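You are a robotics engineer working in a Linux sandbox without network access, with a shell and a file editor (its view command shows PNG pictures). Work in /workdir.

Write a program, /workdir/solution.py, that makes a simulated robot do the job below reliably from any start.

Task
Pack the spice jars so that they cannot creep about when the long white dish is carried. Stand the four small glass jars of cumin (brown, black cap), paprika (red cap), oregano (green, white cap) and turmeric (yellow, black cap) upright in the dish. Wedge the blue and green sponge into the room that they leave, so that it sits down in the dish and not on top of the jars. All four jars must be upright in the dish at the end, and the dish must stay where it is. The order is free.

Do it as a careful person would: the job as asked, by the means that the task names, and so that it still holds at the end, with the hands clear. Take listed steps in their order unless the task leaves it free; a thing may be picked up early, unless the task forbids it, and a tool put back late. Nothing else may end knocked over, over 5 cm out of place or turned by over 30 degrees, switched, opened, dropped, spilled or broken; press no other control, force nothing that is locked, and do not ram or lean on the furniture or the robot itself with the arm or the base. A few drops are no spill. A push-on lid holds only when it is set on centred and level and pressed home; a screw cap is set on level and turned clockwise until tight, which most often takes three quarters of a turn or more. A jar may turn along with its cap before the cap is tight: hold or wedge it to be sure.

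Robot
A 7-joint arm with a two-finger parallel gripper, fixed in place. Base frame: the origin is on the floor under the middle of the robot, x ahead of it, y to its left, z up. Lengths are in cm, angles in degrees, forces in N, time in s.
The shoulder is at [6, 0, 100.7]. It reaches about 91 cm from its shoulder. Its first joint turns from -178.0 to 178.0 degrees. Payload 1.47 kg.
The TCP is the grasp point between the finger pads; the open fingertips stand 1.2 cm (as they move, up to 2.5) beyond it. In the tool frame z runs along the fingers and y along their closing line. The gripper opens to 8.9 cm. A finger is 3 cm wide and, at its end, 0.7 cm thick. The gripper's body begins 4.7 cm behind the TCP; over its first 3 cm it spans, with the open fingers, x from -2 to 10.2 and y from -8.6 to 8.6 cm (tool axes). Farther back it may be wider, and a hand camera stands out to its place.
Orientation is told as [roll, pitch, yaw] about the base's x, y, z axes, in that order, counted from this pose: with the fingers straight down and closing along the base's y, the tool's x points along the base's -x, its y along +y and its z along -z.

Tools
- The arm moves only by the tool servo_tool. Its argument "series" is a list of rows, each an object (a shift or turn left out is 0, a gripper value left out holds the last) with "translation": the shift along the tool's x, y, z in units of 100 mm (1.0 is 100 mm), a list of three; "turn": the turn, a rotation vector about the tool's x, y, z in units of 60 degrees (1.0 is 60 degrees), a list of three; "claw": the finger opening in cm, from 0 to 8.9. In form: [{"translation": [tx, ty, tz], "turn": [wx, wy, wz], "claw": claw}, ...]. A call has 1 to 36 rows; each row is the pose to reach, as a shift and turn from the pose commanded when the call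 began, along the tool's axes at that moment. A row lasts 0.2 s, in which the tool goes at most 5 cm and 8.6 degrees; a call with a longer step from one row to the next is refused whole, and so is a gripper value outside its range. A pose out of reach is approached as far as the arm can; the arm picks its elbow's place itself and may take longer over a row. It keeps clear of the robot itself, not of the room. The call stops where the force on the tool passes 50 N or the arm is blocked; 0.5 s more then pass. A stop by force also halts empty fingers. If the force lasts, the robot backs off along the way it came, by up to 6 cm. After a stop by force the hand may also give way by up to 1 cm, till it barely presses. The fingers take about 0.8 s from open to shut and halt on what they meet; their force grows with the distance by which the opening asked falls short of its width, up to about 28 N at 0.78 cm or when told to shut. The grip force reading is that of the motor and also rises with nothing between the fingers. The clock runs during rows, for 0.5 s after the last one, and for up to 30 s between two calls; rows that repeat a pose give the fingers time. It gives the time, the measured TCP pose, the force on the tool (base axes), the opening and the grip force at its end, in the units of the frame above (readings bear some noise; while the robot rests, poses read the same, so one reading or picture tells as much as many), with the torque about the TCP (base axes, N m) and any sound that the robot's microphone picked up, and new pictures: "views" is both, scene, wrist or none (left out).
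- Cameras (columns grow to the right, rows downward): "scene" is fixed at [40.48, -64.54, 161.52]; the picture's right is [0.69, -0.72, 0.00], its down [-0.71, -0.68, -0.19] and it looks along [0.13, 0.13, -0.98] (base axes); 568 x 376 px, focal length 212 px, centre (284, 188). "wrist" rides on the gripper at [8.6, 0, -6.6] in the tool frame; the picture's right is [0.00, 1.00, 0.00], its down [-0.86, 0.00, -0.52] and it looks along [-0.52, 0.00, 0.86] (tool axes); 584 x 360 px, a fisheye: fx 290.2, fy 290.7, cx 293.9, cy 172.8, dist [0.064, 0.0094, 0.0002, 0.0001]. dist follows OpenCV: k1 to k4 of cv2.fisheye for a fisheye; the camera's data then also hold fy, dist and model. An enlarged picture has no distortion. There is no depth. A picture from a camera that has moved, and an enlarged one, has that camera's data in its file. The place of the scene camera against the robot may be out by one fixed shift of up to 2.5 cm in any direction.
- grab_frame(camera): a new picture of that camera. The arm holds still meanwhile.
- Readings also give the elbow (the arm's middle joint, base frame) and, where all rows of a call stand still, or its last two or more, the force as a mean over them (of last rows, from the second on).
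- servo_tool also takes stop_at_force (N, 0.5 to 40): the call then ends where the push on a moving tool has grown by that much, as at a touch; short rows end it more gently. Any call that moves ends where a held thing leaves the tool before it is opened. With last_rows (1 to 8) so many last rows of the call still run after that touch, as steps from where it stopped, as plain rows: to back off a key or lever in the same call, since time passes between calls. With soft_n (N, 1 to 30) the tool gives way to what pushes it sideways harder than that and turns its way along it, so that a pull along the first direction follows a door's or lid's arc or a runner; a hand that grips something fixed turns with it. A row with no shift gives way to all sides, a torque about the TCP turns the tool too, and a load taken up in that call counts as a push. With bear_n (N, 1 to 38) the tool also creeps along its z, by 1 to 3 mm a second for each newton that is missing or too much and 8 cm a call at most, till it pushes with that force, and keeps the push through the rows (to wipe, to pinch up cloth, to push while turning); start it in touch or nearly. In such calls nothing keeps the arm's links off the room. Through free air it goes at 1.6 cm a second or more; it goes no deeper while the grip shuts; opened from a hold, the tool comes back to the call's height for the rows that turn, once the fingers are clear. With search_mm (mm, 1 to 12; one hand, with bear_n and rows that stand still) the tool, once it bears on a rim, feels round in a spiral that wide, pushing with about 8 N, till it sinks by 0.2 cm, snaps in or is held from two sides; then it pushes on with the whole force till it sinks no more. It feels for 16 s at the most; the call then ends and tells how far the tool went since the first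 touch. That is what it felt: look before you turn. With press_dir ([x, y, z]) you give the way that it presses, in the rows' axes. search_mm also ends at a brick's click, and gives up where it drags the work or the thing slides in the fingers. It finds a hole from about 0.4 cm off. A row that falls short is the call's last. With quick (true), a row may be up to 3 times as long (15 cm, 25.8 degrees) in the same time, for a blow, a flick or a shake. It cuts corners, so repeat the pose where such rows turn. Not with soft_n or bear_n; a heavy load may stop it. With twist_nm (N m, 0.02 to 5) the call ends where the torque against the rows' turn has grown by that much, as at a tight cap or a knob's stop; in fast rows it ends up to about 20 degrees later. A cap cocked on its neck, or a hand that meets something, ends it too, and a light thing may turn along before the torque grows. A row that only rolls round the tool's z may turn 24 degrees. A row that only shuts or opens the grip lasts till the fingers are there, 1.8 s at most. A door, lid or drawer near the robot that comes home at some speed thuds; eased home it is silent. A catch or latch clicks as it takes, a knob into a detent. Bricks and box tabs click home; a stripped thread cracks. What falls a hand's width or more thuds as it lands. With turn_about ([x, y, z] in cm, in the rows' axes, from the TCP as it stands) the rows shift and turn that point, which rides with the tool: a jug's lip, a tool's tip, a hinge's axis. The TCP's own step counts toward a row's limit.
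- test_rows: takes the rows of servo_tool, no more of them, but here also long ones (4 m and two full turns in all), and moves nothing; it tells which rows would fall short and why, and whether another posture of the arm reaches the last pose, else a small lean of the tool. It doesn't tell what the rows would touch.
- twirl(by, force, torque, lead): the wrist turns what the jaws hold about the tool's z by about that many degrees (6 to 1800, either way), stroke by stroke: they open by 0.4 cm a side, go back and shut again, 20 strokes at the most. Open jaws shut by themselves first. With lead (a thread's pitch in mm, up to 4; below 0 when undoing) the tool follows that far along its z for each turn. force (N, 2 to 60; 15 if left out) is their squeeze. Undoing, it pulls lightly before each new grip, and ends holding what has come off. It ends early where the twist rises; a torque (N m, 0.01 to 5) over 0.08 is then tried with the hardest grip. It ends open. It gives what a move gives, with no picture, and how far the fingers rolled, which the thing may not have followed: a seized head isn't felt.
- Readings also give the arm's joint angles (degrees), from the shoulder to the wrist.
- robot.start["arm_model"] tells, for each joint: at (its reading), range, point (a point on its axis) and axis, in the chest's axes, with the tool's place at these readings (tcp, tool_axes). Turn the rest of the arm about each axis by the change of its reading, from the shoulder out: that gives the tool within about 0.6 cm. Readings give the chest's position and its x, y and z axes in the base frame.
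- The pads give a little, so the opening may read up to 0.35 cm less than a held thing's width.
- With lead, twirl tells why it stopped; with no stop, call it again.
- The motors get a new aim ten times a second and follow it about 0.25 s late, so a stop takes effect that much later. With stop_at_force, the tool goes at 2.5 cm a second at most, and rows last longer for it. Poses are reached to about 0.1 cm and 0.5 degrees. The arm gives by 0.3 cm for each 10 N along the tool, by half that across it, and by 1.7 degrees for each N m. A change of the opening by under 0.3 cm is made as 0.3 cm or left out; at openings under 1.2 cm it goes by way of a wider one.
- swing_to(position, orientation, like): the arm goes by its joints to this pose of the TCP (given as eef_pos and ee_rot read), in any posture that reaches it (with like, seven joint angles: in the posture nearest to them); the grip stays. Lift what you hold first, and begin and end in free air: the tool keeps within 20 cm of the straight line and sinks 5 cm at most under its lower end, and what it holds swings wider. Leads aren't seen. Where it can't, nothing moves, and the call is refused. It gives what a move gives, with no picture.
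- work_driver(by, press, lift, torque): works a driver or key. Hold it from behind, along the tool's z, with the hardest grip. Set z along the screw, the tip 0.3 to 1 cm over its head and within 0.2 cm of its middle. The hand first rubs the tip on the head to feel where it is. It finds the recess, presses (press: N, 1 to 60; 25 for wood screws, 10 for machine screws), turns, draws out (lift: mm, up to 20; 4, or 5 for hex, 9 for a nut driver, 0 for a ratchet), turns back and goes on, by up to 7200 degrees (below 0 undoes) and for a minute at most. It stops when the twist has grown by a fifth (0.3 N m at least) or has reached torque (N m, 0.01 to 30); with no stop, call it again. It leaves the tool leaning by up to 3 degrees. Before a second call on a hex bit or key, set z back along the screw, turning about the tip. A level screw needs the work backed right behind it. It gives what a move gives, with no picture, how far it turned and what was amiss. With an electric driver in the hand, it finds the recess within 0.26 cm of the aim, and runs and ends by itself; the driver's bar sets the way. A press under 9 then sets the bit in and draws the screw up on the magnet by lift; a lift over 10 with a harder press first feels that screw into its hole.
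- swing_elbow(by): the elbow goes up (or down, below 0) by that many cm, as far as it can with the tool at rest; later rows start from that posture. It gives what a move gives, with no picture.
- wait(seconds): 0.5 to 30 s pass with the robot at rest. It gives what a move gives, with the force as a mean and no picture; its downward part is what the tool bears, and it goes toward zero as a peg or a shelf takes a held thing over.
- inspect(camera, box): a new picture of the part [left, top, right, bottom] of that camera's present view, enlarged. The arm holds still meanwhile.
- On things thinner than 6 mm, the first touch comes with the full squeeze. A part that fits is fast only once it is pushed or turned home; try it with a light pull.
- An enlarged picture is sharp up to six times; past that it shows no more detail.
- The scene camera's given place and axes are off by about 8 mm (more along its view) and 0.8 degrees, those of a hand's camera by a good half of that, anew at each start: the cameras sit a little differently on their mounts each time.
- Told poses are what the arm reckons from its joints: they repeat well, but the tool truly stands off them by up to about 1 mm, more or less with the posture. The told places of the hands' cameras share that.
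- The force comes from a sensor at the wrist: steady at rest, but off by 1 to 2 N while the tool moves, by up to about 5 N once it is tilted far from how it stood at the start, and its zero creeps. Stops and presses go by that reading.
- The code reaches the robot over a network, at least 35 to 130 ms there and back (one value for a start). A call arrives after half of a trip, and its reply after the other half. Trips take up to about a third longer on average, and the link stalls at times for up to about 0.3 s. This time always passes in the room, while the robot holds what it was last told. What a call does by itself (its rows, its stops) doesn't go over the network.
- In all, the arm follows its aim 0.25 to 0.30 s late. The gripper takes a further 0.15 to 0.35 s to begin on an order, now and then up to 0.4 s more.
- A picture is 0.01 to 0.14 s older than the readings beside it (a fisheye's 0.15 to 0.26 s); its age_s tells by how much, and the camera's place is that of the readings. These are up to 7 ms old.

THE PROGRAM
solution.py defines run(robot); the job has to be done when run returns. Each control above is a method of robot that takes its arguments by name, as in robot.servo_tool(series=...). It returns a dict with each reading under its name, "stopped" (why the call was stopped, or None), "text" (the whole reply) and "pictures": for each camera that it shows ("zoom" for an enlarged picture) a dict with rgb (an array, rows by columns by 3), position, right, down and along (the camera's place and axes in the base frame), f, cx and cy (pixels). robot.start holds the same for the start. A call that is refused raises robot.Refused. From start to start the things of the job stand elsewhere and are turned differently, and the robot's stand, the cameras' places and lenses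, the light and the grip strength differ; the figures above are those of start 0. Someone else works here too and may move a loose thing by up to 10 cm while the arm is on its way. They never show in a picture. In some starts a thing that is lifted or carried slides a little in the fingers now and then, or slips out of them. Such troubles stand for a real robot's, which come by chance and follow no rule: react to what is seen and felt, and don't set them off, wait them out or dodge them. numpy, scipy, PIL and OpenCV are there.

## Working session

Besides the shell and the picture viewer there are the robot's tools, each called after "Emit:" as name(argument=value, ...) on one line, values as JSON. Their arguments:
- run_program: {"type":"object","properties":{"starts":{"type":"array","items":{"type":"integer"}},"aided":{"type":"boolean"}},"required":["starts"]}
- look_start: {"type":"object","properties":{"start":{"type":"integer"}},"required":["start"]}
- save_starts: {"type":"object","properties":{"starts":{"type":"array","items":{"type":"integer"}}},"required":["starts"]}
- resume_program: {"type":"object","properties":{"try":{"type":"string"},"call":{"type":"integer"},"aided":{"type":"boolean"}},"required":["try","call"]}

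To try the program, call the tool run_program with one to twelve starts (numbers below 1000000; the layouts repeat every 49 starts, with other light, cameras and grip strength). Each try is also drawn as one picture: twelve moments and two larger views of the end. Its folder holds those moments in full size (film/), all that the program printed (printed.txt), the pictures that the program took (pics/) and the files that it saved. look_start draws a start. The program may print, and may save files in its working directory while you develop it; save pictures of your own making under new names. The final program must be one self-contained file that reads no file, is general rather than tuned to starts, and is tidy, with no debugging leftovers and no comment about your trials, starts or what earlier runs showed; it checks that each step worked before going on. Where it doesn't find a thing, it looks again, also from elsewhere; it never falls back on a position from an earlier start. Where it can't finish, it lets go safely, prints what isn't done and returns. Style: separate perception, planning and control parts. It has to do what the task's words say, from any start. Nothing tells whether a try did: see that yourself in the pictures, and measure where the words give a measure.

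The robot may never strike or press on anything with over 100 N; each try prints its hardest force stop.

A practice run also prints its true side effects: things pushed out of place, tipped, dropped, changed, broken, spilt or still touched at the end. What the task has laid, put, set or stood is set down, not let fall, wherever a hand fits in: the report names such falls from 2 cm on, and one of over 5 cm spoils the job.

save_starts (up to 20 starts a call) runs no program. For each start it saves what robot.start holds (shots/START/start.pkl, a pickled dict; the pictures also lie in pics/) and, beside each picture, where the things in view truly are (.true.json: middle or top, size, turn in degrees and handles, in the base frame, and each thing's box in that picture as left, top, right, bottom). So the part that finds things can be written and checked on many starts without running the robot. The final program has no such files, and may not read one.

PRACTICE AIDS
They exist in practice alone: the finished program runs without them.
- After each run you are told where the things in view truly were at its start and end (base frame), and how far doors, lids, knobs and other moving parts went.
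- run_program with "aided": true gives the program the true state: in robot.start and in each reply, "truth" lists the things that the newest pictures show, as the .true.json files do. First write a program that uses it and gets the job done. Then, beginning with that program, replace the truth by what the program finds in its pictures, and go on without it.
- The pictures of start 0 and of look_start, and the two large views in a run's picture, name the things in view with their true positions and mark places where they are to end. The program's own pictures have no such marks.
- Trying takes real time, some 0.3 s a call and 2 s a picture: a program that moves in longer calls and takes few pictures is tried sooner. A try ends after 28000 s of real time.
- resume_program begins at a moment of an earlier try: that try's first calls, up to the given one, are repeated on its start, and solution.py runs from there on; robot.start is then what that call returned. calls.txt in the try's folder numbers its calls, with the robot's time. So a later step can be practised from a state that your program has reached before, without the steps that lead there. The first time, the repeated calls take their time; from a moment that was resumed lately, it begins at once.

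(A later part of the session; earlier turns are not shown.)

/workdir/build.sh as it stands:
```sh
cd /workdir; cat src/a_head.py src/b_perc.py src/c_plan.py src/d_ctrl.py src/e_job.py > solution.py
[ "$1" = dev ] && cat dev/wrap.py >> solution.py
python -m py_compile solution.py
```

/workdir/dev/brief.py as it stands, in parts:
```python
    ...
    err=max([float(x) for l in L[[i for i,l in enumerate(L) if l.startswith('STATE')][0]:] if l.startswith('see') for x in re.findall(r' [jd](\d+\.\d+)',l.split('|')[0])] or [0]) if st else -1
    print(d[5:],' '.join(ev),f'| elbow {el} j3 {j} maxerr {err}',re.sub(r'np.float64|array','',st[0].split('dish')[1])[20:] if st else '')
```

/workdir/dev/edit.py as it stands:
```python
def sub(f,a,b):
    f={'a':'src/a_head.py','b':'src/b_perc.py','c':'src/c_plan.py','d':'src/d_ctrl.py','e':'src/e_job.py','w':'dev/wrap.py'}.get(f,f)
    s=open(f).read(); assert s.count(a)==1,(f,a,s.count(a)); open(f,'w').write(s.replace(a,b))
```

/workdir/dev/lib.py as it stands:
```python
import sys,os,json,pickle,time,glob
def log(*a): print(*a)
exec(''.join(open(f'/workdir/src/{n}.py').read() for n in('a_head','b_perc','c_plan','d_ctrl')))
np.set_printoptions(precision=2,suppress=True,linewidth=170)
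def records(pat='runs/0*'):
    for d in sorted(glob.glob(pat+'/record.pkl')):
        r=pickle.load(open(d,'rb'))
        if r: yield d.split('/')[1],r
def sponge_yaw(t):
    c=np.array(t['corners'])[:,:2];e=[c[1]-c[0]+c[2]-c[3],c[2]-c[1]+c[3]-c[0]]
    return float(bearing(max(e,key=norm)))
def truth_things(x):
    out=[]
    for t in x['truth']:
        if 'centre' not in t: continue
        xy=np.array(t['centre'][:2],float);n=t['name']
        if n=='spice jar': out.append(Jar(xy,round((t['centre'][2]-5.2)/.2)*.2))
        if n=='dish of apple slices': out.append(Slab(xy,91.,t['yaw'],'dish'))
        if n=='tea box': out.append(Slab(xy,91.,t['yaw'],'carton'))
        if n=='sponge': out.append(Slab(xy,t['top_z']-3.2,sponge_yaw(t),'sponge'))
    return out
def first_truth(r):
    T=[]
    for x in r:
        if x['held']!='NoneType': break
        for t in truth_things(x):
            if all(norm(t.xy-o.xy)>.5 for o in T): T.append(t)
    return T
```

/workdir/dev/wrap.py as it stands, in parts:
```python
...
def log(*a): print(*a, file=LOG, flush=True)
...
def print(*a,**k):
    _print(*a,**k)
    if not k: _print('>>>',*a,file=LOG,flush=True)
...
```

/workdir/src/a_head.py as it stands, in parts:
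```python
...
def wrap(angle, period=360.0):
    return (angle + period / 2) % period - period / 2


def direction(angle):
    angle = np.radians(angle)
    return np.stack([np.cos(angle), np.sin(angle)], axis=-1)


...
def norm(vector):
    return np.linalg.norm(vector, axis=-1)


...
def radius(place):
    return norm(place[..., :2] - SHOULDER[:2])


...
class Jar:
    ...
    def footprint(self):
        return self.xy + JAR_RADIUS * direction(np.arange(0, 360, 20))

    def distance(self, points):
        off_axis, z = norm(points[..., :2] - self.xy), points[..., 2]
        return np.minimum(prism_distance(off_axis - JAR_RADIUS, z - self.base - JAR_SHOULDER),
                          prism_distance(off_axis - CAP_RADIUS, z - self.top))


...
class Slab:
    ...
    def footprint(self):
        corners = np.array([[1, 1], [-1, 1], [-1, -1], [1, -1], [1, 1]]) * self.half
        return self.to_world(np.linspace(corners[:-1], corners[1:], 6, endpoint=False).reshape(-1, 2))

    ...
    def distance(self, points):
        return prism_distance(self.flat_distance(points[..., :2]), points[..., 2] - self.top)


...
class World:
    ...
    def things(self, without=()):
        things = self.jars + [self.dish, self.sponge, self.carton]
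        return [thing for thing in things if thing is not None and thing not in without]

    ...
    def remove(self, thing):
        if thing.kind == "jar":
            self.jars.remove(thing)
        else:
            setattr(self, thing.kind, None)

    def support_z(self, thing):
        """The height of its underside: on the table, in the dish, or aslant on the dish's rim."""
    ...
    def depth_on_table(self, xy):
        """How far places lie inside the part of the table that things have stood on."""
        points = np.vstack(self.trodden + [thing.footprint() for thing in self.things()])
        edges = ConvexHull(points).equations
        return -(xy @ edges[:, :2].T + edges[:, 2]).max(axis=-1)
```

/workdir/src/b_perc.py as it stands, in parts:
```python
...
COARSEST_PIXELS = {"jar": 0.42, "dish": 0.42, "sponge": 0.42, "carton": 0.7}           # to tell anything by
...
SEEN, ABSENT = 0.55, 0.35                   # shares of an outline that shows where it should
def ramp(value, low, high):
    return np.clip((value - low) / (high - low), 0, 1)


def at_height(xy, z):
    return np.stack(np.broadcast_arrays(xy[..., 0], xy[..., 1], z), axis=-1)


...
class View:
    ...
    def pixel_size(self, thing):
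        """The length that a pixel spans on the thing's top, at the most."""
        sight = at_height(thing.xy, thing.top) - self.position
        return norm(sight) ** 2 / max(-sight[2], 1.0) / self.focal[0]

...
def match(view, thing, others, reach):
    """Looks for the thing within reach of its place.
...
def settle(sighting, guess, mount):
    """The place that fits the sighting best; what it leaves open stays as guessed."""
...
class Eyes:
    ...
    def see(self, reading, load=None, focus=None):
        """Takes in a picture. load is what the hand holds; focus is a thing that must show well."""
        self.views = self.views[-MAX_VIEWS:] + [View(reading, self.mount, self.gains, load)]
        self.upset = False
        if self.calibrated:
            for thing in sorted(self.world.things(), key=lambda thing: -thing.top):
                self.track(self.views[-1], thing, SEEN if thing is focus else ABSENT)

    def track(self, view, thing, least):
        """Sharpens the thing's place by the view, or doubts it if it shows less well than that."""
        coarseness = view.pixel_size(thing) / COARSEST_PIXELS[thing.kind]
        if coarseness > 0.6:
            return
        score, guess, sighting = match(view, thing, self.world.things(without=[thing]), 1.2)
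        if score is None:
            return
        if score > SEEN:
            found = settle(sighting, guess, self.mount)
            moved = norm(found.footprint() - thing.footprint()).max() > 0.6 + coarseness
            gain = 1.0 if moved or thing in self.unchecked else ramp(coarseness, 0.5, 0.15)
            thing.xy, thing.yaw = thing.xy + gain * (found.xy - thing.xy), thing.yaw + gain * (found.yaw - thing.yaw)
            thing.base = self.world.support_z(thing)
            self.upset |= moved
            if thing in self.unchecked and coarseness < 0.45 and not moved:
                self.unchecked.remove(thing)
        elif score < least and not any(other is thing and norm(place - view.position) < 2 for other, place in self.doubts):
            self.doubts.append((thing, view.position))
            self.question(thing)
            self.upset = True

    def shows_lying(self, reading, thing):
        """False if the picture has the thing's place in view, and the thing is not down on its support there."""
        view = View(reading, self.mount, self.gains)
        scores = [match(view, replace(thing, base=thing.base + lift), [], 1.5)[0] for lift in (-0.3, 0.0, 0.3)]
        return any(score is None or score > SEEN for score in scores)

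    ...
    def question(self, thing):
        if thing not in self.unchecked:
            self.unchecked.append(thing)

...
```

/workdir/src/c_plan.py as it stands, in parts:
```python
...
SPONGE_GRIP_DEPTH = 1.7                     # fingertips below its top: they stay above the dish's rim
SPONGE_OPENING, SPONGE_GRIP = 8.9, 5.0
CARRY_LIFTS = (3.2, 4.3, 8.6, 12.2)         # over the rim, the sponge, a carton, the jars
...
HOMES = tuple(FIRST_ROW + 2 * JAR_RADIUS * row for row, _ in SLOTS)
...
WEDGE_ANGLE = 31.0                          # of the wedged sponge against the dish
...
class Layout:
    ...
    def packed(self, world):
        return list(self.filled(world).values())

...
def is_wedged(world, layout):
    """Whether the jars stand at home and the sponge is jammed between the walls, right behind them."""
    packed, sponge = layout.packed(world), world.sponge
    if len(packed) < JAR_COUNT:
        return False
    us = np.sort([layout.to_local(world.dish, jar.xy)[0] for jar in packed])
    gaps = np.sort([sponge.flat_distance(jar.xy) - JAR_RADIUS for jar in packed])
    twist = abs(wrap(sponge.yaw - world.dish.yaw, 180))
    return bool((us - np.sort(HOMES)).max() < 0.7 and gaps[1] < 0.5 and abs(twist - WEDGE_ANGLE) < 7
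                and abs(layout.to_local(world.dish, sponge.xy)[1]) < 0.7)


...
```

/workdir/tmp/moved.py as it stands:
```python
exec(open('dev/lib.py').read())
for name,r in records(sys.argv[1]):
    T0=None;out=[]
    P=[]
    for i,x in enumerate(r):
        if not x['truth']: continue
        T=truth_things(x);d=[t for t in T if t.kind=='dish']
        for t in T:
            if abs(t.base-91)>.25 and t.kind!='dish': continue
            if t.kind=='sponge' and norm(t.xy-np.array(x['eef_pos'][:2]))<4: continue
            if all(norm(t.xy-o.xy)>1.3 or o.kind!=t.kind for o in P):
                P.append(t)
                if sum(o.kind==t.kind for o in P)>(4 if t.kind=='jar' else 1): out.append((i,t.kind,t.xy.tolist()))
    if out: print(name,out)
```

```bash
cd /workdir && python dev/brief.py 017; python tmp/moved.py 'runs/017*'; grep -E '^(see|>>>|==|STATE)' runs/017_start68/dev.log | cut -c1-170 | sed -n 17,52p
```

```text
017_start52 ~ F ~ F ~ U F pJ pJ pJ pJ wS [Done] | elbow 123 j3 76 maxerr 0.18 1 (([ 0.94, -0.02]), (-29.7), ([-0.1 , -0.06])) True
017_start67 ~ ~ F ~ F ~ F pJ pJ pJ pJ wS [Done] | elbow 120 j3 62 maxerr 0.34  (([0.73, 0.04]), (-30.2), ([-0.21, -0.11])) True
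017_start68 ~ ~ F ~ F ~ F pJ pJ [it slipped] pJ pJ U [something is not where it was] pJ pJ wS U [something is not where it was] rJ U [something is not where it was] wS U [something is not where it was] rJ U [something is not where it was] wS U [something is not where it was] rJ U [something is not where it was] wS [Done] | elbow 116 j3 62 maxerr 0.4 (([ 0.62, -0.04]), (-29.9), ([-0.18, -0.18])) True
017_start69 ~ F F ~ F pJ pJ pJ ~ pJ wS [Done] | elbow 121 j3 68 maxerr 0.28 (([0.87, 0.02]), (29.8), ([-0.15, -0.14])) True
017_start71 ~ ~ ~ F F ~ F pJ pJ pJ pJ wS [Done] | elbow 115 j3 56 maxerr 0.32 (([ 0.93, -0.06]), (-29.6), ([-0.12, -0.1 ])) True
017_start72 ~ ~ ~ F F ~ F pJ pJ pJ pJ wS [Done] | elbow 121 j3 47 maxerr 0.2 (([ 0.74, -0.03]), (29.5), ([-0.15, -0.1 ])) True
017_start73 ~ ~ F ~ F ~ F pJ pJ pJ pJ wS [Done] | elbow 124 j3 66 maxerr 0.29  (([ 0.86, -0.07]), (29.9), ([-0.18,  0.05])) True
017_start74 ~ ~ F ~ F ~ F pJ pJ pJ pJ wS [Done] | elbow 118 j3 62 maxerr 0.28  (([0.83, 0.03]), (29.4), ([-0.17, -0.06])) True
017_start75 ~ ~ ~ F F F pJ pJ pJ pJ wS [Done] | elbow 124 j3 37 maxerr 0.23 (([ 0.66, -0.03]), (-30.3), ([-0.12, -0.12])) True
017_start76 ~ ~ ~ F ~ F F pJ pJ pJ pJ wS U [Done] | elbow 116 j3 66 maxerr 0.33 .2 (([1.23, 0.14]), (25.8), ([-0.37, -0.12])) True
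017_start77 ~ F F F pJ pJ pJ pJ wS [Done] | elbow 116 j3 29 maxerr 0.53 (([0.79, 0.  ]), (-30.3), ([-0.2, -0.2])) True
017_start79 ~ ~ F F ~ F pJ pJ pJ pJ wS [Done] | elbow 114 j3 73 maxerr 0.28  (([ 0.97, -0.03]), (29.4), ([-0.08, -0.06])) True
STATE [] dish [50.76 26.04] 48.7  False
== pack jar [69.6  6.9 98.6  6.2  6. ] -> [42.  19.8 99.  28.8  6. ] cost 1.0 0.3s
see 16 j0.15 j0.19 j0.33 j0.25 d0.07/0.3 s0.33/0.4 c0.31/0.2 | unch []  j:0.98 c:1.00 d:1.00 0.0s
see 17 j0.19 j0.33 j0.21 d0.07/0.3 s0.33/0.4 c0.31/0.2 | unch []  j:1.00 0.0s
see 18 j0.20 j0.32 j0.21 j0.24 d0.09/0.2 s0.33/0.4 | unch []  j:0.84 j:1.00 j:0.96 d:1.00 0.1s
STATE [[-10.55, -2.51]] dish [50.74 26.04] 48.8  False
== pack jar [39.5 43.9 98.6 52.7  0. ] -> [ 45.7  16.5  99.  -27.4   0. ] cost 0.4 0.4s
see 19 j0.20 j0.21 j0.21 j0.24 d0.10/0.2 s0.33/0.4 | unch []  j:0.92 d:0.99 0.0s
>>> Moving the jar: it slipped; trying anew.
see 20 j0.20 j0.18 j0.24 j0.19 d0.10/0.2 s0.33/0.4 | unch []  j:0.68 j:1.00 d:1.00 0.0s
STATE [[-10.54, -2.56]] dish [50.78 26.  ] 48.8  False
== pack jar [39.6 44.  98.6 52.7  0. ] -> [ 45.7  16.5  99.  -22.5   0. ] cost 0.4 0.4s
see 21 j0.20 j0.18 j0.24 j0.11 d0.12/0.2 s0.33/0.4 | unch []  j:0.96 d:0.99 0.0s
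see 22 j0.20 j0.18 j0.24 d0.20/-0.2 s0.33/0.4 c0.31/0.2 | unch []  d:1.00 0.0s
see 23 j0.20 j0.18 j0.17 j0.22 d0.20/-0.0 s0.33/0.4 | unch []  j:0.90 j:1.00 j:1.00 d:1.00 0.1s
STATE [[-10.48, -2.6], [-10.58, 2.44]] dish [50.78 25.93] 49.0  False
== pack jar [53.9  1.7 98.6  2.   0. ] -> [48.9 19.9 99.  39.9  0. ] cost 0.1 0.5s
see 24 j0.14 j0.18 j0.17 j0.20 d0.20/-0.0 s0.33/0.4 c0.31/0.2 | unch []  j:1.00 j:1.00 d:1.00 0.0s
see 25 j0.18 j0.17 j0.20 d0.20/-0.0 s0.33/0.4 c0.31/0.2 | unch ['j'] UPSET j:0.21 0.0s
>>> Moving the jar: something is not where it was; trying anew.
see 26 j0.30 j0.17 j0.20 j0.23 d0.20/-0.0 s0.33/0.4 c0.31/0.2 | unch ['j']  j:1.00 j:1.00 d:1.00 0.0s
see 27 j0.32 j0.22 j0.26 j0.23 d0.19/0.0 s0.32/0.2 | unch []  j:1.00 j:0.76 j:1.00 j:0.97 s:1.00 d:0.79 0.1s
STATE [[-10.55, -2.59], [-10.63, 2.45]] dish [50.78 25.95] 49.0  False
== pack jar [54.   1.7 98.6  2.   0. ] -> [48.9 19.9 99.  34.9  0. ] cost 0.1 0.5s
see 28 j0.32 j0.22 j0.23 j0.18 d0.19/0.0 s0.32/0.2 c0.31/0.2 | unch []  j:1.00 j:1.00 d:1.00 0.0s
see 29 j0.32 j0.22 j0.23 d0.19/0.0 s0.32/0.2 c0.31/0.2 | unch []  j:0.49 0.0s
see 30 j0.32 j0.18 j0.22 j0.18 d0.20/0.0 s0.32/0.2 | unch []  j:0.94 j:0.86 j:1.00 d:1.00 0.1s
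STATE [[-10.5, -2.56], [-10.59, 2.49], [-5.89, 2.47]] dish [50.76 25.96] 49.0  False
== pack jar [36.2 30.9 98.6 45.7  0. ] -> [46.3 24.6 99.  91.4  0. ] cost 3.5 1.3s
see 31 j0.18 j0.13 j0.20 j0.20 d0.20/0.0 s0.32/0.2 | unch []  j:1.00 j:1.00 j:0.68 j:0.93 0.0s
see 32 j0.13 j0.20 j0.20 d0.17/0.2 s0.33/0.1 c0.31/0.2 | unch []  s:1.00 d:1.00 0.0s
see 33 j0.21 j0.26 j0.21 j0.22 d0.14/0.1 s0.33/0.1 | unch []  j:0.97 j:0.94 j:1.00 j:1.00 d:0.99 0.1s
STATE [[-10.53, -2.48], [-10.61, 2.55], [-5.91, 2.55], [-4.08, -2.54]] dish [50.7  26.01] 48.9  False
== wedge sponge [ 30.2  17.7  94.7 141.2   0. ] -> [53.  27.  95.1 15.4  0. ] cost 1.7 0.0s
see 34 j0.21 j0.26 j0.21 j0.23 d0.38/3.7 s0.27/0.3 | unch [] UPSET j:0.95 s:1.00 d:0.57 0.0s
>>> Moving the sponge: something is not where it was; trying anew.
```

```bash
cd /workdir && grep -E '^(see|>>>|==|STATE)' runs/017_start68/dev.log | cut -c1-170 | sed -n 53,62p; python tmp/show.py 017_start68:25 017_start68:34 017_start68:35 017_start76:-1; grep -A14 '== wedge' runs/017_start76/dev.log | cut -c1-150 | tail -9;grep -A30 '== wedge' runs/017_start76/dev.log | grep see | cut -c1-150
```

```text
STATE [[-10.6, -1.49], [-10.36, 3.54], [-5.67, 3.24], [-4.18, -1.97]] dish [50.43 26.19] 45.3  False
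== relay jar [46.1 24.6 99.  91.5  0. ] -> [38.  32.  98.6 45.   0. ] cost 1.2 2.6s
see 35 j0.21 j0.22 j0.14 j0.13 d0.10/0.2 s0.26/0.1 | unch [] UPSET j:0.82 j:0.81 j:0.93 s:1.00 d:0.82 0.1s
>>> Moving the jar: something is not where it was; trying anew.
STATE [[-10.57, -2.45], [-10.63, 2.64], [-5.88, 2.63], [-4.04, -2.5]] dish [50.72 26.05] 48.8  False
== wedge sponge [ 30.2  17.7  94.7 141.3   0. ] -> [53.1 27.  95.1 15.3  0. ] cost 1.7 0.0s
see 36 j0.21 j0.22 j0.14 j0.16 d0.40/3.3 s0.25/0.2 | unch [] UPSET j:0.91 s:1.00 d:0.57 0.1s
>>> Moving the sponge: something is not where it was; trying anew.
STATE [[-10.52, -1.59], [-10.3, 3.49], [-5.56, 3.23], [-4.01, -2.02]] dish [50.4  26.12] 45.7  False
== relay jar [46.1 24.7 99.  91.6  0. ] -> [38.  32.  98.6 45.   0. ] cost 1.1 2.5s
  #113 t225 servo n4 p[46.36, -15.78, 98.02] g5.11 gf3.0 F[-0.3, 0.0, -0.9] e130 j[-21, -10, 1]  
  #114 t226 servo n5 p[56.01, -21.93, 97.9] g5.11 gf3.8 F[0.2, 0.4, -0.4] e128 j[-22, 11, 0]  
  #115 t228 servo n5 p[65.57, -28.05, 98.01] g5.11 gf3.7 F[-0.2, 0.4, -0.5] e122 j[-25, 35, 1]  
  #116 t230 servo n6 p[72.91, -20.57, 98.02] g5.11 gf3.7 F[0.2, 0.5, -0.2] e116 j[-19, 48, 4]  
  #117 t231 servo n2 p[73.03, -20.49, 97.96] g5.11 gf3.6 F[-0.1, 0.2, -0.3] e116 j[-18, 48, 4]  
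see 29 j0.09 j0.13 j0.06 j0.06 d0.17/-0.1 c0.14/1.3 | unch []   0.0s
   INHAND sponge [-2.34  0.08  2.43] dz -2.66 tilt None 0.5
  #118 t234 servo n17 p[72.99, -20.5, 95.38] g5.14 gf4.3 F[-0.5, 0.4, 1.2] e117 j[-19, 47, 4] stopped in row 16: the force on the tool changed by as m
  #119 t235 servo n1 p[72.96, -20.48, 95.36] g5.14 gf4.7 F[0.0, 0.7, 2.0] e117 j[-19, 46, 4]  
see 28 j0.09 j0.13 j0.06 j0.06 d0.17/-0.1 s0.06/0.6 | unch []  j:1.00 j:1.00 s:1.00 0.0s
see 29 j0.09 j0.13 j0.06 j0.06 d0.17/-0.1 c0.14/1.3 | unch []   0.0s
see 30 j0.06 j0.11 j0.11 j0.11 d0.16/-0.1 s0.08/-0.0 c0.14/1.3 | unch ['s'] UPSET j:1.00 j:0.99 j:0.84 j:1.00 c:1.00 s:0.98 d:1.00 0.1s
see 31 j0.08 j0.15 j0.06 j0.20 d0.17/-0.1 s0.12/0.5 c0.14/1.3 | unch []  j:0.93 j:1.00 j:0.89 j:1.00 s:1.00 d:0.94 0.1s
see 32 j0.10 j0.11 j0.07 j0.18 d0.21/-0.2 s0.09/0.4 c0.14/1.3 | unch []  j:0.94 j:0.94 j:0.98 j:1.00 s:0.96 d:1.00 0.1s
```

View /workdir/tmp/m.png

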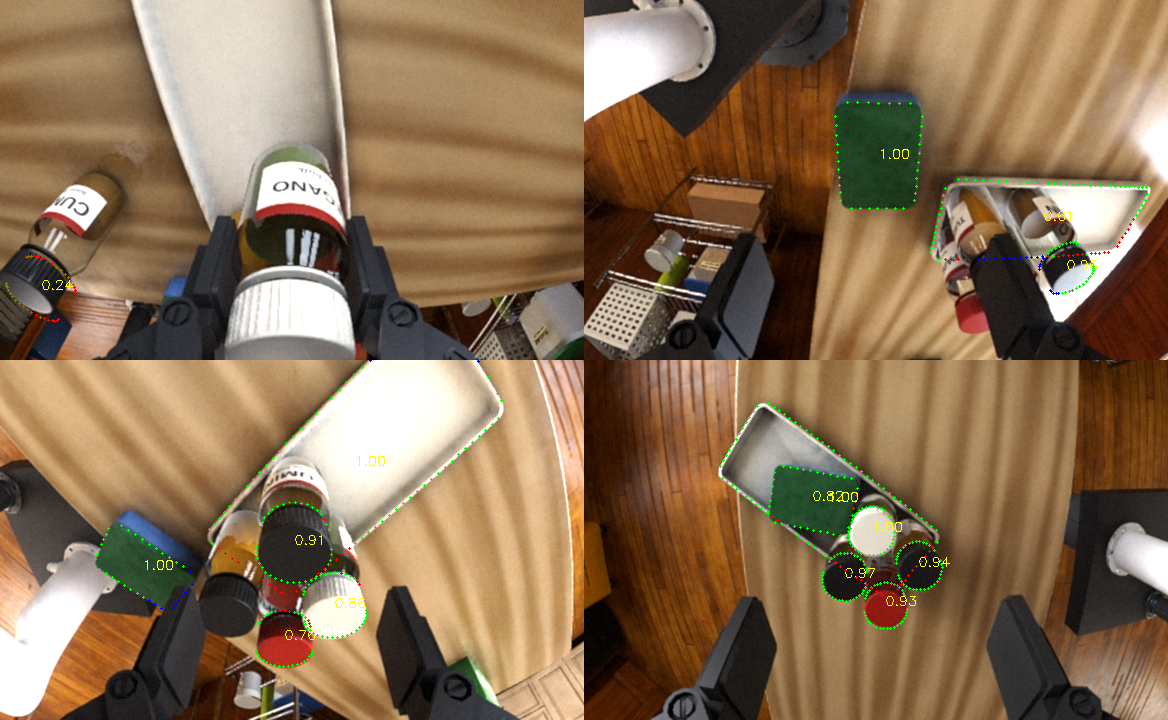

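```bash
cd /workdir && grep -A22 '== wedge' runs/017_start76/dev.log | grep -v see | cut -c1-130; for d in runs/01[5-7]*; do echo $d $(grep '== wedge' $d/dev.log | tail -1 | sed 's/.*-> //' | cut -c1-34) $(tac $d/dev.log | grep -m1 INHAND | cut -c18-) $(tac $d/dev.log | grep -B3 -m1 INHAND | head -1 | grep -oE 'gf.*\] e' ) $(tail -2 $d/dev.log | head -1| sed -E 's/.*array\(\[(.*)\]\), np.float64\((.*)\), array.*/\1 \2/'); done | cut -c10- | tr -s ' '
```

```text
== wedge sponge [ 46.4 -15.8  94.8 292.2   6. ] -> [ 71.1 -17.8  95.2 351.6   6. ] cost 4.9 0.3s
  #110 t216 servo n10 p[45.95, -14.6, 107.49] g8.84 gf0.0 F[0.1, 0.2, -0.5] e130 j[-20, -14, 2]  
  #111 t222 servo n26 p[46.43, -15.77, 94.76] g8.84 gf0.1 F[0.0, 0.5, -0.5] e131 j[-21, -8, 1]  
drop sponge [ 45.66 -13.93]
  #112 t223 servo n3 p[46.47, -15.79, 94.95] g5.14 gf4.8 F[-0.5, 0.4, 1.5] e130 j[-21, -8, 2]  
  #113 t225 servo n4 p[46.36, -15.78, 98.02] g5.11 gf3.0 F[-0.3, 0.0, -0.9] e130 j[-21, -10, 1]  
  #114 t226 servo n5 p[56.01, -21.93, 97.9] g5.11 gf3.8 F[0.2, 0.4, -0.4] e128 j[-22, 11, 0]  
  #115 t228 servo n5 p[65.57, -28.05, 98.01] g5.11 gf3.7 F[-0.2, 0.4, -0.5] e122 j[-25, 35, 1]  
  #116 t230 servo n6 p[72.91, -20.57, 98.02] g5.11 gf3.7 F[0.2, 0.5, -0.2] e116 j[-19, 48, 4]  
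  #117 t231 servo n2 p[73.03, -20.49, 97.96] g5.11 gf3.6 F[-0.1, 0.2, -0.3] e116 j[-18, 48, 4]  
   INHAND sponge [-2.34  0.08  2.43] dz -2.66 tilt None 0.5
  #118 t234 servo n17 p[72.99, -20.5, 95.38] g5.14 gf4.3 F[-0.5, 0.4, 1.2] e117 j[-19, 47, 4] stopped in row 16: the force on the 
  #119 t235 servo n1 p[72.96, -20.48, 95.36] g5.14 gf4.7 F[0.0, 0.7, 2.0] e117 j[-19, 46, 4]  
  #120 t239 servo n17 p[71.12, -17.82, 95.39] g5.11 gf4.3 F[2.2, -0.6, 1.6] e120 j[-21, 38, 9]  
  #121 t241 servo n5 p[71.17, -17.85, 95.14] g5.14 gf4.9 F[1.6, 0.0, 3.8] e121 j[-21, 38, 9] stopped in row 5: the force on the to
  #122 t243 servo n3 p[71.08, -17.83, 95.0] g8.84 gf0.1 F[0.1, -0.1, -0.4] e120 j[-21, 39, 9]  
  #123 t244 servo n5 p[70.79, -17.8, 97.87] g8.84 gf0.1 F[0.3, 0.1, -0.2] e121 j[-21, 38, 9]  
  #124 t246 servo n4 p[69.78, -17.69, 107.48] g8.84 gf0.0 F[0.0, 0.3, 0.0] e120 j[-20, 40, 8]  
  #125 t248 servo n6 p[61.26, -13.89, 116.46] g8.84 gf0.1 F[0.8, 0.1, 0.0] e130 j[-24, -5, 9]  
  #126 t251 servo n13 p[63.02, -13.18, 116.93] g8.84 gf0.1 F[0.1, 0.8, 0.2] e123 j[-25, 31, 10]  
start12 [ 60.4 16. 95.1 306. 0. ] co [-2.09 0.02 2.55] dz -2.55 tilt None 0.0 gf4.6 F[2.0, -0.7, 2.6] e 0.56, 0.06 -30.3
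start2 [ 72.2 28.8 95.4 376.3 18. ] co [ 1.04 -0.02 3.36] dz -2.87 tilt None 1.7 gf4.0 F[-0.9, -1.0, 2.3] e 1.02, -0.01 -28.1
start21 [ 65.3 28.9 95.3 419.4 12. ] co [ 1.42 -0.06 3.26] dz -2.89 tilt None 1.2 gf4.3 F[-2.1, -0.8, 2.4] e 0.88, 0.01 30.2
start29 [ 67.2 22.9 95.3 346.6 12. ] co [ 1.42 -0. 3.32] dz -2.95 tilt None 0.1 gf4.9 F[-2.8, 0.2, 2.1] e 0.84, -0. -29.7
start34 [53.9 45.5 95.2 73.3 6. ] cost 4. [-2.24 0.01 2.45] dz -2.67 tilt None 0.6 gf4.1 F[0.5, 0.6, 1.9] e 0.85, 0.07 30.0
start6 [50.6 22.7 95.1 17.5 0. ] cost 1. [-1.96 0.02 2.5 ] dz -2.5 tilt None 0.4 gf4.8 F[1.3, 1.0, 1.7] e 0.73, -0.06 -30.0
start49 [ 36.8 -54.2 95.1 214.3 0. ] co [-2.08 0.04 2.54] dz -2.54 tilt None 0.6 gf4.1 F[-1.3, -0.6, 2.3] e 0.98, 0.1 -29.9
start50 [ 59.4 33.1 95.1 114.1 0. ] co [-2.06 0.01 2.46] dz -2.46 tilt None 0.5 gf4.4 F[-0.3, 1.9, 2.8] e 0.73, 0.07 30.8
start52 >>> Not done: a jar and the dish cannot be found. 0 of 4 jars are packed and the sponge is not wedged.
start54 [ 61.8 27.7 95.1 275.3 0. ] co [-2. -0.01 2.52] dz -2.51 tilt None 0.0 gf4.5 F[0.8, -1.5, 2.0] e 0.79, 0.09 -30.2
start56 [ 49.1 21.6 95.1 124.5 0. ] co [-2.07 0.02 2.5 ] dz -2.5 tilt None 1.0 gf4.2 F[-1.2, 0.8, 1.8] e 0.86, -0.01 -28.7
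start57 [50.3 32.6 95.1 8. 0. ] cost 1. [-2.09 -0.01 2.44] dz -2.44 tilt None -0.5 gf4.0 F[2.1, 0.8, 1.5] e 0.79, -0. -28.9
start59 [50. 40.5 95.1 69.1 0. ] cost 1. [-2.04 -0.05 2.56] dz -2.55 tilt None 0.1 gf4.7 F[1.3, 1.6, 2.2] e 0.75, 0.08 29.3
start60 [55. 7.2 95.1 40.8 0. ] cost 1. [-2.08 -0.02 2.52] dz -2.52 tilt None 0.6 gf4.5 F[1.2, 0.3, 2.4] e 0.93, 0.06 30.8
start62 [ 56.4 -3.4 95.1 -29.5 0. ] co [-1.89 -0.02 2.44] dz -2.43 tilt None -0.2 gf4.9 F[1.1, 0.2, 2.0] e 0.72, -0.05 -29.5
start63 [ 50.4 42.2 95.1 104. 0. ] co [-1.99 0.01 2.51] dz -2.51 tilt None -0.4 gf4.6 F[0.0, 2.4, 1.6] e 0.7 , 0.06 30.6
start65 [ 60.8 30.6 95.1 277.4 0. ] co [-2.01 -0.02 2.48] dz -2.48 tilt None -0.3 gf4.8 F[0.9, -1.0, 1.9] e 0.87, 0.1 -29.7
start66 [ 59.7 32.1 95.1 121.3 0. ] co [-2.17 -0.02 2.56] dz -2.56 tilt None 0.9 gf4.8 F[-0.5, 1.9, 2.0] e 0.59, 0.12 30.1
start52 [ 65.4 -15.1 95.1 29.6 0. ] co [-2.02 0.03 2.54] dz -2.55 tilt None 1.1 gf4.6 F[0.8, 0.9, 2.3] e 0.94, -0.02 -29.7
start67 [ 63.6 21.3 95.1 313.6 0. ] co [-1.95 0.01 2.54] dz -2.53 tilt None -0.0 gf4.3 F[1.5, -1.0, 2.3] e 0.73, 0.04 -30.2
start68 [53.1 27.1 95.1 15.3 0. ] cost 1. [-2.04 -0.04 2.57] dz -2.57 tilt None -0.4 gf4.2 F[1.0, 0.2, 2.1] e 0.62, -0.04 -29.9
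start69 [52.9 34. 95.1 59.4 0. ] cost 0. [-1.78 0.03 2.48] dz -2.48 tilt None 0.2 gf4.3 F[1.8, 0.3, 2.2] e 0.87, 0.02 29.8
start71 [50.7 24.2 95.1 -0.2 0. ] cost 1. [-1.97 0.07 2.51] dz -2.5 tilt None 0.0 gf4.1 F[1.6, 0.4, 1.7] e 0.93, -0.06 -29.6
start72 [56. 25.5 95.1 44.1 0. ] cost 1. [-2.13 -0.06 2.53] dz -2.53 tilt None 0.6 gf4.8 F[1.5, 0.7, 2.3] e 0.74, -0.03 29.5
start73 [ 37.1 39.6 95.1 361.4 0. ] co [-2.02 0.07 2.52] dz -2.52 tilt None -0.1 gf4.5 F[1.3, -0.7, 1.7] e 0.86, -0.07 29.9
start74 [ 67.7 -7.7 95.1 381.4 0. ] co [-1.9 -0.11 2.39] dz -2.39 tilt None 0.0 gf4.5 F[1.5, 0.4, 2.0] e 0.83, 0.03 29.4
start75 [48.2 35.3 95.1 13.6 0. ] cost 1. [-2.14 0.12 2.54] dz -2.54 tilt None 0.6 gf4.9 F[0.6, 0.3, 2.9] e 0.66, -0.03 -30.3
start76 [ 71.1 -17.8 95.2 351.6 6. ] co [-2.34 0.08 2.43] dz -2.66 tilt None 0.5 gf4.3 F[2.2, -0.6, 1.6] e 1.23, 0.14 25.8
start77 [ 62.9 37.5 95.3 386.1 12. ] co [ 1.68 -0.04 3.26] dz -2.84 tilt None 0.6 gf4.4 F[-1.3, -1.1, 1.7] e 0.79, 0. -30.3
start79 [ 55.6 30.6 95.1 347.6 0. ] co [-2.06 -0.08 2.55] dz -2.55 tilt None -1.2 gf5.2 F[1.5, -1.1, 1.9] e 0.97, -0.03 29.4
```

```bash
cd /workdir && cat > tmp/moved2.py <<'E'
exec(open('dev/lib.py').read())
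for name,r in records(sys.argv[1]):
    k=int(name.split('start')[1])%49
    S=truth_things({'truth':json.load(open(f'shots/{k}/pics/000_scene.true.json'))['things']})
    T=first_truth(r)
    out=[(s.kind,s.xy.tolist(),round(min(norm(s.xy-t.xy) for t in T if t.kind==s.kind),1)) for s in S if min([norm(s.xy-t.xy) for t in T if t.kind==s.kind] or [0])>.5]
    if out: print(name,out)
E
python tmp/moved2.py 'runs/01*'
python - <<'E'
exec(open('dev/edit.py').read())
s=open('src/b_perc.py').read()
a=s.index("    def track(self, view, thing, least):");b=s.index("    def shows_lying(")
s=s[:a]+'''    def track(self, view, thing, in_focus):
        """Sharpens the thing's place by the view. What a passing glance contradicts is only doubted."""
        coarseness = view.pixel_size(thing) / COARSEST_PIXELS[thing.kind]
        if coarseness > 0.6 or view.position[2] - thing.top < 0.7 * norm(view.position[:2] - thing.xy):
            return
        score, guess, sighting = match(view, thing, self.world.things(without=[thing]), 1.2)
        if score is None:
            return
        found = settle(sighting, guess, self.mount) if score > SEEN else thing
        moved = norm(found.footprint() - thing.footprint()).max() > 0.6 + coarseness
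        sought = in_focus or thing in self.unchecked
        if score > SEEN and (sought or not moved):
            gain = 1.0 if sought else ramp(coarseness, 0.5, 0.15) * ramp(score, SEEN, 0.85)
            thing.xy, thing.yaw = thing.xy + gain * (found.xy - thing.xy), thing.yaw + gain * (found.yaw - thing.yaw)
            thing.base = self.world.support_z(thing)
            self.upset |= moved
            if thing in self.unchecked and coarseness < 0.45 and not moved:
                self.unchecked.remove(thing)
        elif moved or score < (SEEN if in_focus else ABSENT):
            self.doubt(thing, view)

    def doubt(self, thing, view):
        """Calls for a close look, unless one has already settled what a view from there seemed to say."""
        if not any(other is thing and norm(place - view.position) < 2 for other, place in self.doubts):
            self.doubts.append((thing, view.position))
            self.question(thing)
            self.upset = True

'''+s[b:]
open('src/b_perc.py','w').write(s)
sub('b',"SEEN if thing is focus else ABSENT)","thing is focus)")
sub('c',"SPONGE_OPENING, SPONGE_GRIP = 8.9, 5.0","SPONGE_OPENING, SPONGE_GRIP = 8.9, 4.5")
sub('c',"""    return bool((us - np.sort(HOMES)).max() < 0.7 and gaps[1] < 0.5 and abs(twist - WEDGE_ANGLE) < 7
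""","""    return bool((us - np.sort(HOMES)).max() < 0.7 and gaps[1] < 0.35 and -4 < twist - WEDGE_ANGLE < 7
""")
E
sh build.sh dev
```

```text
(no output)
```

```bash
cd /workdir && cat > build.sh <<'E'
cd /workdir; cat src/a_head.py src/b_perc.py src/c_plan.py src/d_ctrl.py src/e_job.py > solution.py
[ "$1" = dev ] && cat dev/wrap.py >> solution.py
[ -n "$2" ] && cat "$2" >> solution.py
python -m py_compile solution.py
E
cat > dev/fault1.py <<'E'

# belief errors standing in for moved things, and one forced second wedging
_nt=next_transfer;_cnt=[0];_rng=np.random.default_rng(int(time.time()))
def next_transfer(w,l):
    _cnt[0]+=1
    loose=[j for j in w.jars if j not in l.packed(w)]
    th=max(loose,key=lambda j:radius(j.xy)) if _cnt[0]==2 else (w.sponge if not loose and not hasattr(w,'_s') else None)
    if th is not None:
        if th is w.sponge: w._s=1
        for _ in range(100):
            xy=th.xy+_rng.uniform(2,10)*direction(_rng.uniform(0,360))
            if w.depth_on_table(xy)>-2 and min(o.distance(at_height(xy,91.)) for o in w.things(without=[th]))>7: break
        log('FAULT',th.kind,th.xy,'->',xy);th.xy=xy
    return _nt(w,l)
_iw=is_wedged;_once=[]
def is_wedged(w,l):
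    r=_iw(w,l)
    if r and not _once: _once.append(1);return False
    return r
E
sh build.sh dev dev/fault1.py
```

```text
(no output)
```

Emit:
run_program(starts=[76,68,9,16], aided=true)

```text
start 76: the program ran to its end; ended at 343 s after 158 calls; force stops 0; side effects: none; picture: runs/018_start76/film.png
truly, at the start (base frame, cm): spice jar middle [66.2, 9.3, 96.2], turned -90.0 degrees; slice dish top [68.5, -17.0, 91.4], turned -42.0 degrees; spice jar middle [61.6, -34.4, 96.2], turned -90.0 degrees; spice jar middle [58.4, 17.6, 96.2], turned -5.0 degrees; spice jar middle [43.1, -30.6, 96.2], turned -88.0 degrees; sponge middle [45.6, -13.9, 92.6]; dish of apple slices middle [68.5, -17.0, 91.8], turned -42.0 degrees; lid middle [58.4, 17.6, 100.8], turned -5.0 degrees; lid middle [66.2, 9.3, 100.8], turned -90.0 degrees; lid middle [43.1, -30.6, 100.8], turned -88.0 degrees
truly, at the end (base frame, cm): spice jar middle [62.4, -8.3, 96.6], turned -68.0 degrees; slice dish top [68.5, -17.0, 91.4], turned -42.0 degrees; spice jar middle [58.9, -11.9, 96.6], turned -71.0 degrees; spice jar middle [65.9, -11.4, 96.6], turned -55.0 degrees; spice jar middle [62.5, -15.1, 96.6], turned -141.0 degrees; sponge middle [69.1, -17.6, 93.0]; dish of apple slices middle [68.5, -17.0, 91.8], turned -42.0 degrees; lid middle [62.5, -15.1, 101.2], turned -141.0 degrees; lid middle [65.9, -11.4, 101.2], turned -55.0 degrees; lid middle [58.9, -11.9, 101.2], turned -71.0 degrees; lid middle [62.4, -8.3, 101.2], turned -68.0 degrees; tea box middle [54.9, -49.8, 94.8], turned -90.0 degrees
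Moving the jar: something is not where it was; trying anew.
Moving the sponge: something is not where it was; trying anew.
Done: the four jars stand in the dish and the sponge is wedged in behind them.

start 68: the program ran to its end; ended at 340 s after 161 calls; force stops 0; side effects: none; picture: runs/018_start68/film.png
truly, at the start (base frame, cm): spice jar middle [39.7, 44.1, 96.2], turned 43.0 degrees; slice dish top [50.8, 26.1, 91.4], turned -131.0 degrees; spice jar middle [69.8, 7.1, 96.2], turned -45.0 degrees; spice jar middle [36.4, 31.1, 96.2], turned 137.0 degrees; spice jar middle [54.1, 1.8, 96.2], turned 50.0 degrees; sponge middle [32.0, 16.6, 92.6]; dish of apple slices middle [50.8, 26.1, 91.8], turned -131.0 degrees; lid middle [36.4, 31.1, 100.8], turned 137.0 degrees; lid middle [54.1, 1.8, 100.8], turned 50.0 degrees; lid middle [39.7, 44.1, 100.8], turned 43.0 degrees; lid middle [69.8, 7.1, 100.8], turned -45.0 degrees
truly, at the end (base frame, cm): spice jar middle [42.1, 19.6, 96.6], turned -61.0 degrees; slice dish top [50.8, 26.1, 91.4], turned -131.0 degrees; spice jar middle [45.8, 16.4, 96.6], turned -28.0 degrees; spice jar middle [48.8, 19.9, 96.6], turned 99.0 degrees; spice jar middle [45.0, 23.2, 96.6], turned 89.0 degrees; sponge middle [51.3, 26.6, 93.0]; dish of apple slices middle [50.8, 26.1, 91.8], turned -131.0 degrees; lid middle [48.8, 19.9, 101.2], turned 99.0 degrees; lid middle [45.0, 23.2, 101.2], turned 89.0 degrees; lid middle [45.8, 16.4, 101.2], turned -28.0 degrees; lid middle [42.1, 19.6, 101.2], turned -61.0 degrees
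Moving the jar: something is not where it was; trying anew.
Moving the sponge: something is not where it was; trying anew.
Done: the four jars stand in the dish and the sponge is wedged in behind them.

start 9: the program ran to its end; ended at 355 s after 173 calls; force stops 0; side effects: none; picture: runs/018_start9/film.png
truly, at the start (base frame, cm): spice jar middle [48.5, 54.7, 96.2], turned -45.0 degrees; slice dish top [63.1, 41.5, 91.4], turned 63.0 degrees; spice jar middle [71.6, 15.4, 96.2], turned -136.0 degrees; spice jar middle [32.5, 40.9, 96.2], turned -52.0 degrees; spice jar middle [56.8, 7.6, 96.2], turned -130.0 degrees; sponge middle [46.7, 27.1, 92.6]; dish of apple slices middle [63.1, 41.5, 91.8], turned 63.0 degrees; lid middle [56.8, 7.6, 100.8], turned -130.0 degrees; lid middle [32.5, 40.9, 100.8], turned -52.0 degrees; lid middle [71.6, 15.4, 100.8], turned -136.0 degrees
truly, at the end (base frame, cm): spice jar middle [70.6, 49.7, 96.6], turned -60.0 degrees; slice dish top [63.4, 41.6, 91.4], turned 62.0 degrees; spice jar middle [66.0, 51.8, 96.6], turned -131.0 degrees; spice jar middle [68.3, 45.4, 96.6], turned -48.0 degrees; spice jar middle [63.9, 47.7, 96.6], turned -77.0 degrees; sponge middle [63.0, 40.8, 93.0]; dish of apple slices middle [63.4, 41.6, 91.8], turned 62.0 degrees; lid middle [64.0, 47.7, 101.2], turned -77.0 degrees; lid middle [68.3, 45.4, 101.2], turned -48.0 degrees; lid middle [66.0, 51.8, 101.2], turned -131.0 degrees; lid middle [70.6, 49.7, 101.2], turned -60.0 degrees
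Moving the jar: something is not where it was; trying anew.
Moving the sponge: something is not where it was; trying anew.
Done: the four jars stand in the dish and the sponge is wedged in behind them.

start 16: the program ran to its end; ended at 369 s after 175 calls; force stops 0; side effects: none; picture: runs/018_start16/film.png
truly, at the start (base frame, cm): spice jar middle [45.1, 44.4, 96.2], turned -45.0 degrees; slice dish top [60.2, 33.0, 91.4], turned -49.0 degrees; spice jar middle [66.1, 11.0, 96.2], turned -133.0 degrees; spice jar middle [28.6, 29.4, 96.2], turned -38.0 degrees; spice jar middle [62.2, -7.1, 96.2], turned -43.0 degrees; sponge middle [35.3, 22.4, 92.6]; dish of apple slices middle [60.2, 33.0, 91.8], turned -49.0 degrees; lid middle [28.6, 29.4, 100.8], turned -38.0 degrees; lid middle [45.1, 44.4, 100.8], turned -45.0 degrees
truly, at the end (base frame, cm): spice jar middle [54.6, 35.8, 96.6], turned 60.0 degrees; slice dish top [60.2, 33.1, 91.4], turned -49.0 degrees; spice jar middle [55.4, 42.5, 96.6], turned -102.0 degrees; spice jar middle [58.4, 39.0, 96.6], turned -100.0 degrees; spice jar middle [51.5, 39.2, 96.6], turned 15.0 degrees; sponge middle [60.8, 32.4, 93.0]; dish of apple slices middle [60.2, 33.1, 91.8], turned -49.0 degrees; lid middle [54.6, 35.8, 101.2], turned 60.0 degrees; lid middle [58.4, 39.0, 101.2], turned -100.0 degrees; lid middle [51.5, 39.2, 101.2], turned 15.0 degrees; lid middle [55.4, 42.5, 101.2], turned -102.0 degrees
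Moving the jar: something is not where it was; trying anew.
Moving the sponge: something is not where it was; trying anew.
Done: the four jars stand in the dish and the sponge is wedged in behind them.
```

```bash
cd /workdir && python dev/brief.py 018; grep -hE 'FAULT|^STATE.*array' runs/018*/dev.log | sed -E 's/np.float64|array//g; s/dish.*\(\(/((/' | cut -c1-170; tac runs/018_start76/dev.log | grep -m1 -B16 '== wedge' | tac | grep -v see | cut -c1-110
```

```text
018_start16 ~ ~ F F ~ F pJ pJ pJ U [something is not where it was] U U U F pJ pJ wS U [something is not where it was] U U U F wS wS [Done] | elbow 119 j3 57 maxerr 0.27  (([0.94, 0.04]), (-30.7), ([-0.16, -0.12])) True
018_start68 ~ ~ F ~ F ~ F pJ pJ U [something is not where it was] U U U F pJ pJ pJ wS U [something is not where it was] U U U F wS ~ wS [Done] | elbow 111 j3 71 maxerr 0.32 (([0.69, 0.07]), (30.4), ([-0.14, -0.13])) True
018_start76 ~ ~ ~ F ~ F F pJ pJ U [something is not where it was] U U U F pJ pJ pJ wS U [something is not where it was] U U ~ U F wS wS [Done] | elbow 117 j3 65 maxerr 0.36 .4 (([ 0.79, -0.02]), (31.7), ([-0.17, -0.05])) True
018_start9 ~ ~ F ~ F ~ F pJ pJ U [something is not where it was] U U U F pJ pJ pJ wS U [something is not where it was] U U ~ U F wS U wS [Done] | elbow 115 j3 98 maxerr 0.34 (([ 0.93, -0.01]), (-30.3), ([-0.22, -0.16])) True
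FAULT jar [45.16 44.31] -> [38.98 41.21]
FAULT sponge [35.48 22.32] -> [31.51 22.57]
STATE [[-10.27, -2.54], [-10.29, 2.47], [-5.71, 2.42], [-5.58, -2.54]] (([0.99, 0.07]), (-30.2), ([-0.2 , -0.11])) True
STATE [[-10.26, -2.54], [-10.3, 2.46], [-5.7, 2.42], [-5.64, -2.54]] (([0.94, 0.04]), (-30.7), ([-0.16, -0.12])) True
FAULT jar [39.47 43.88] -> [45.07 45.37]
FAULT sponge [31.74 16.4 ] -> [25.1  16.74]
STATE [[-10.59, -2.55], [-10.6, 2.35], [-5.97, 2.5], [-5.91, -2.52]] (([0.65, 0.09]), (29.2), ([-0.27, -0.1 ])) True
STATE [[-10.57, -2.53], [-10.57, 2.34], [-5.95, 2.5], [-5.87, -2.51]] (([0.69, 0.07]), (30.4), ([-0.14, -0.13])) True
FAULT jar [66.18  9.26] -> [62.32  7.08]
FAULT sponge [ 45.67 -13.96] -> [ 49.9  -18.99]
STATE [[-10.59, -2.49], [-10.37, 2.49], [-5.75, 2.47], [-5.78, -2.5]] (([ 0.84, -0.01]), (31.4), ([-0.16, -0.05])) True
STATE [[-10.62, -2.51], [-10.38, 2.47], [-5.76, 2.46], [-5.81, -2.53]] (([ 0.79, -0.02]), (31.7), ([-0.17, -0.05])) True
FAULT jar [71.51 15.25] -> [64.87 15.59]
FAULT sponge [46.78 26.85] -> [44.79 33.82]
STATE [[-10.52, -2.52], [-10.11, 2.5], [-5.65, 2.41], [-5.57, -2.49]] (([1.  , 0.01]), (-30.2), ([-0.18, -0.17])) True
STATE [[-10.41, -2.44], [-10.14, 2.48], [-5.7, 2.35], [-5.65, -2.51]] (([ 0.93, -0.01]), (-30.3), ([-0.22, -0.16])) True
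== wedge sponge [ 71.2 -18.1  95.3 -10.2   6. ] -> [ 71.  -17.8  95.3 351.8   6. ] cost 6.3 0.2s
  #143 t306 servo n13 p[69.82, -17.85, 107.44] g8.88 gf0.0 F[-0.4, 0.4, -0.6] e120 j[-16, 40, 1]  
  #144 t312 servo n25 p[71.18, -18.11, 95.32] g8.88 gf0.0 F[-0.1, 0.3, -0.2] e120 j[-16, 39, 1]  
drop sponge [ 69.24 -17.71]
  #145 t314 servo n3 p[71.19, -18.11, 95.57] g4.74 gf5.8 F[-0.1, 0.8, 2.3] e120 j[-16, 39, 1]  
  #146 t315 servo n3 p[71.19, -18.07, 97.98] g4.66 gf4.1 F[0.3, 0.5, -0.8] e120 j[-16, 39, 1]  
  #147 t316 servo n5 p[71.65, -19.92, 98.0] g4.66 gf4.5 F[-0.1, 0.3, -0.4] e118 j[-13, 43, -6]  
  #148 t317 servo n2 p[71.66, -19.89, 98.05] g4.66 gf4.1 F[-0.1, 0.8, -0.3] e118 j[-13, 43, -6]  
   INHAND sponge [-2.37 -0.01  2.73] dz -2.95 tilt None 0.3
  #149 t321 servo n17 p[71.72, -19.86, 95.69] g4.74 gf5.5 F[-0.4, 0.8, 1.6] e119 j[-13, 43, -6] stopped in row
  #150 t322 servo n1 p[71.61, -19.86, 95.7] g4.74 gf5.1 F[0.0, 0.8, 1.6] e119 j[-13, 42, -6]  
  #151 t326 servo n19 p[71.03, -17.89, 95.69] g4.74 gf5.0 F[0.9, -0.2, 1.7] e121 j[-16, 38, 1]  
  #152 t328 servo n5 p[71.07, -17.89, 95.49] g4.74 gf4.9 F[0.5, 0.4, 2.7] e121 j[-16, 38, 1] stopped in row 5:
  #153 t329 servo n3 p[71.02, -17.84, 95.34] g8.88 gf0.1 F[0.1, 0.4, -0.3] e120 j[-16, 38, 1]  
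  #154 t331 servo n5 p[70.69, -17.88, 98.18] g8.88 gf0.0 F[-0.2, 0.8, -0.4] e121 j[-16, 37, 1]  
```

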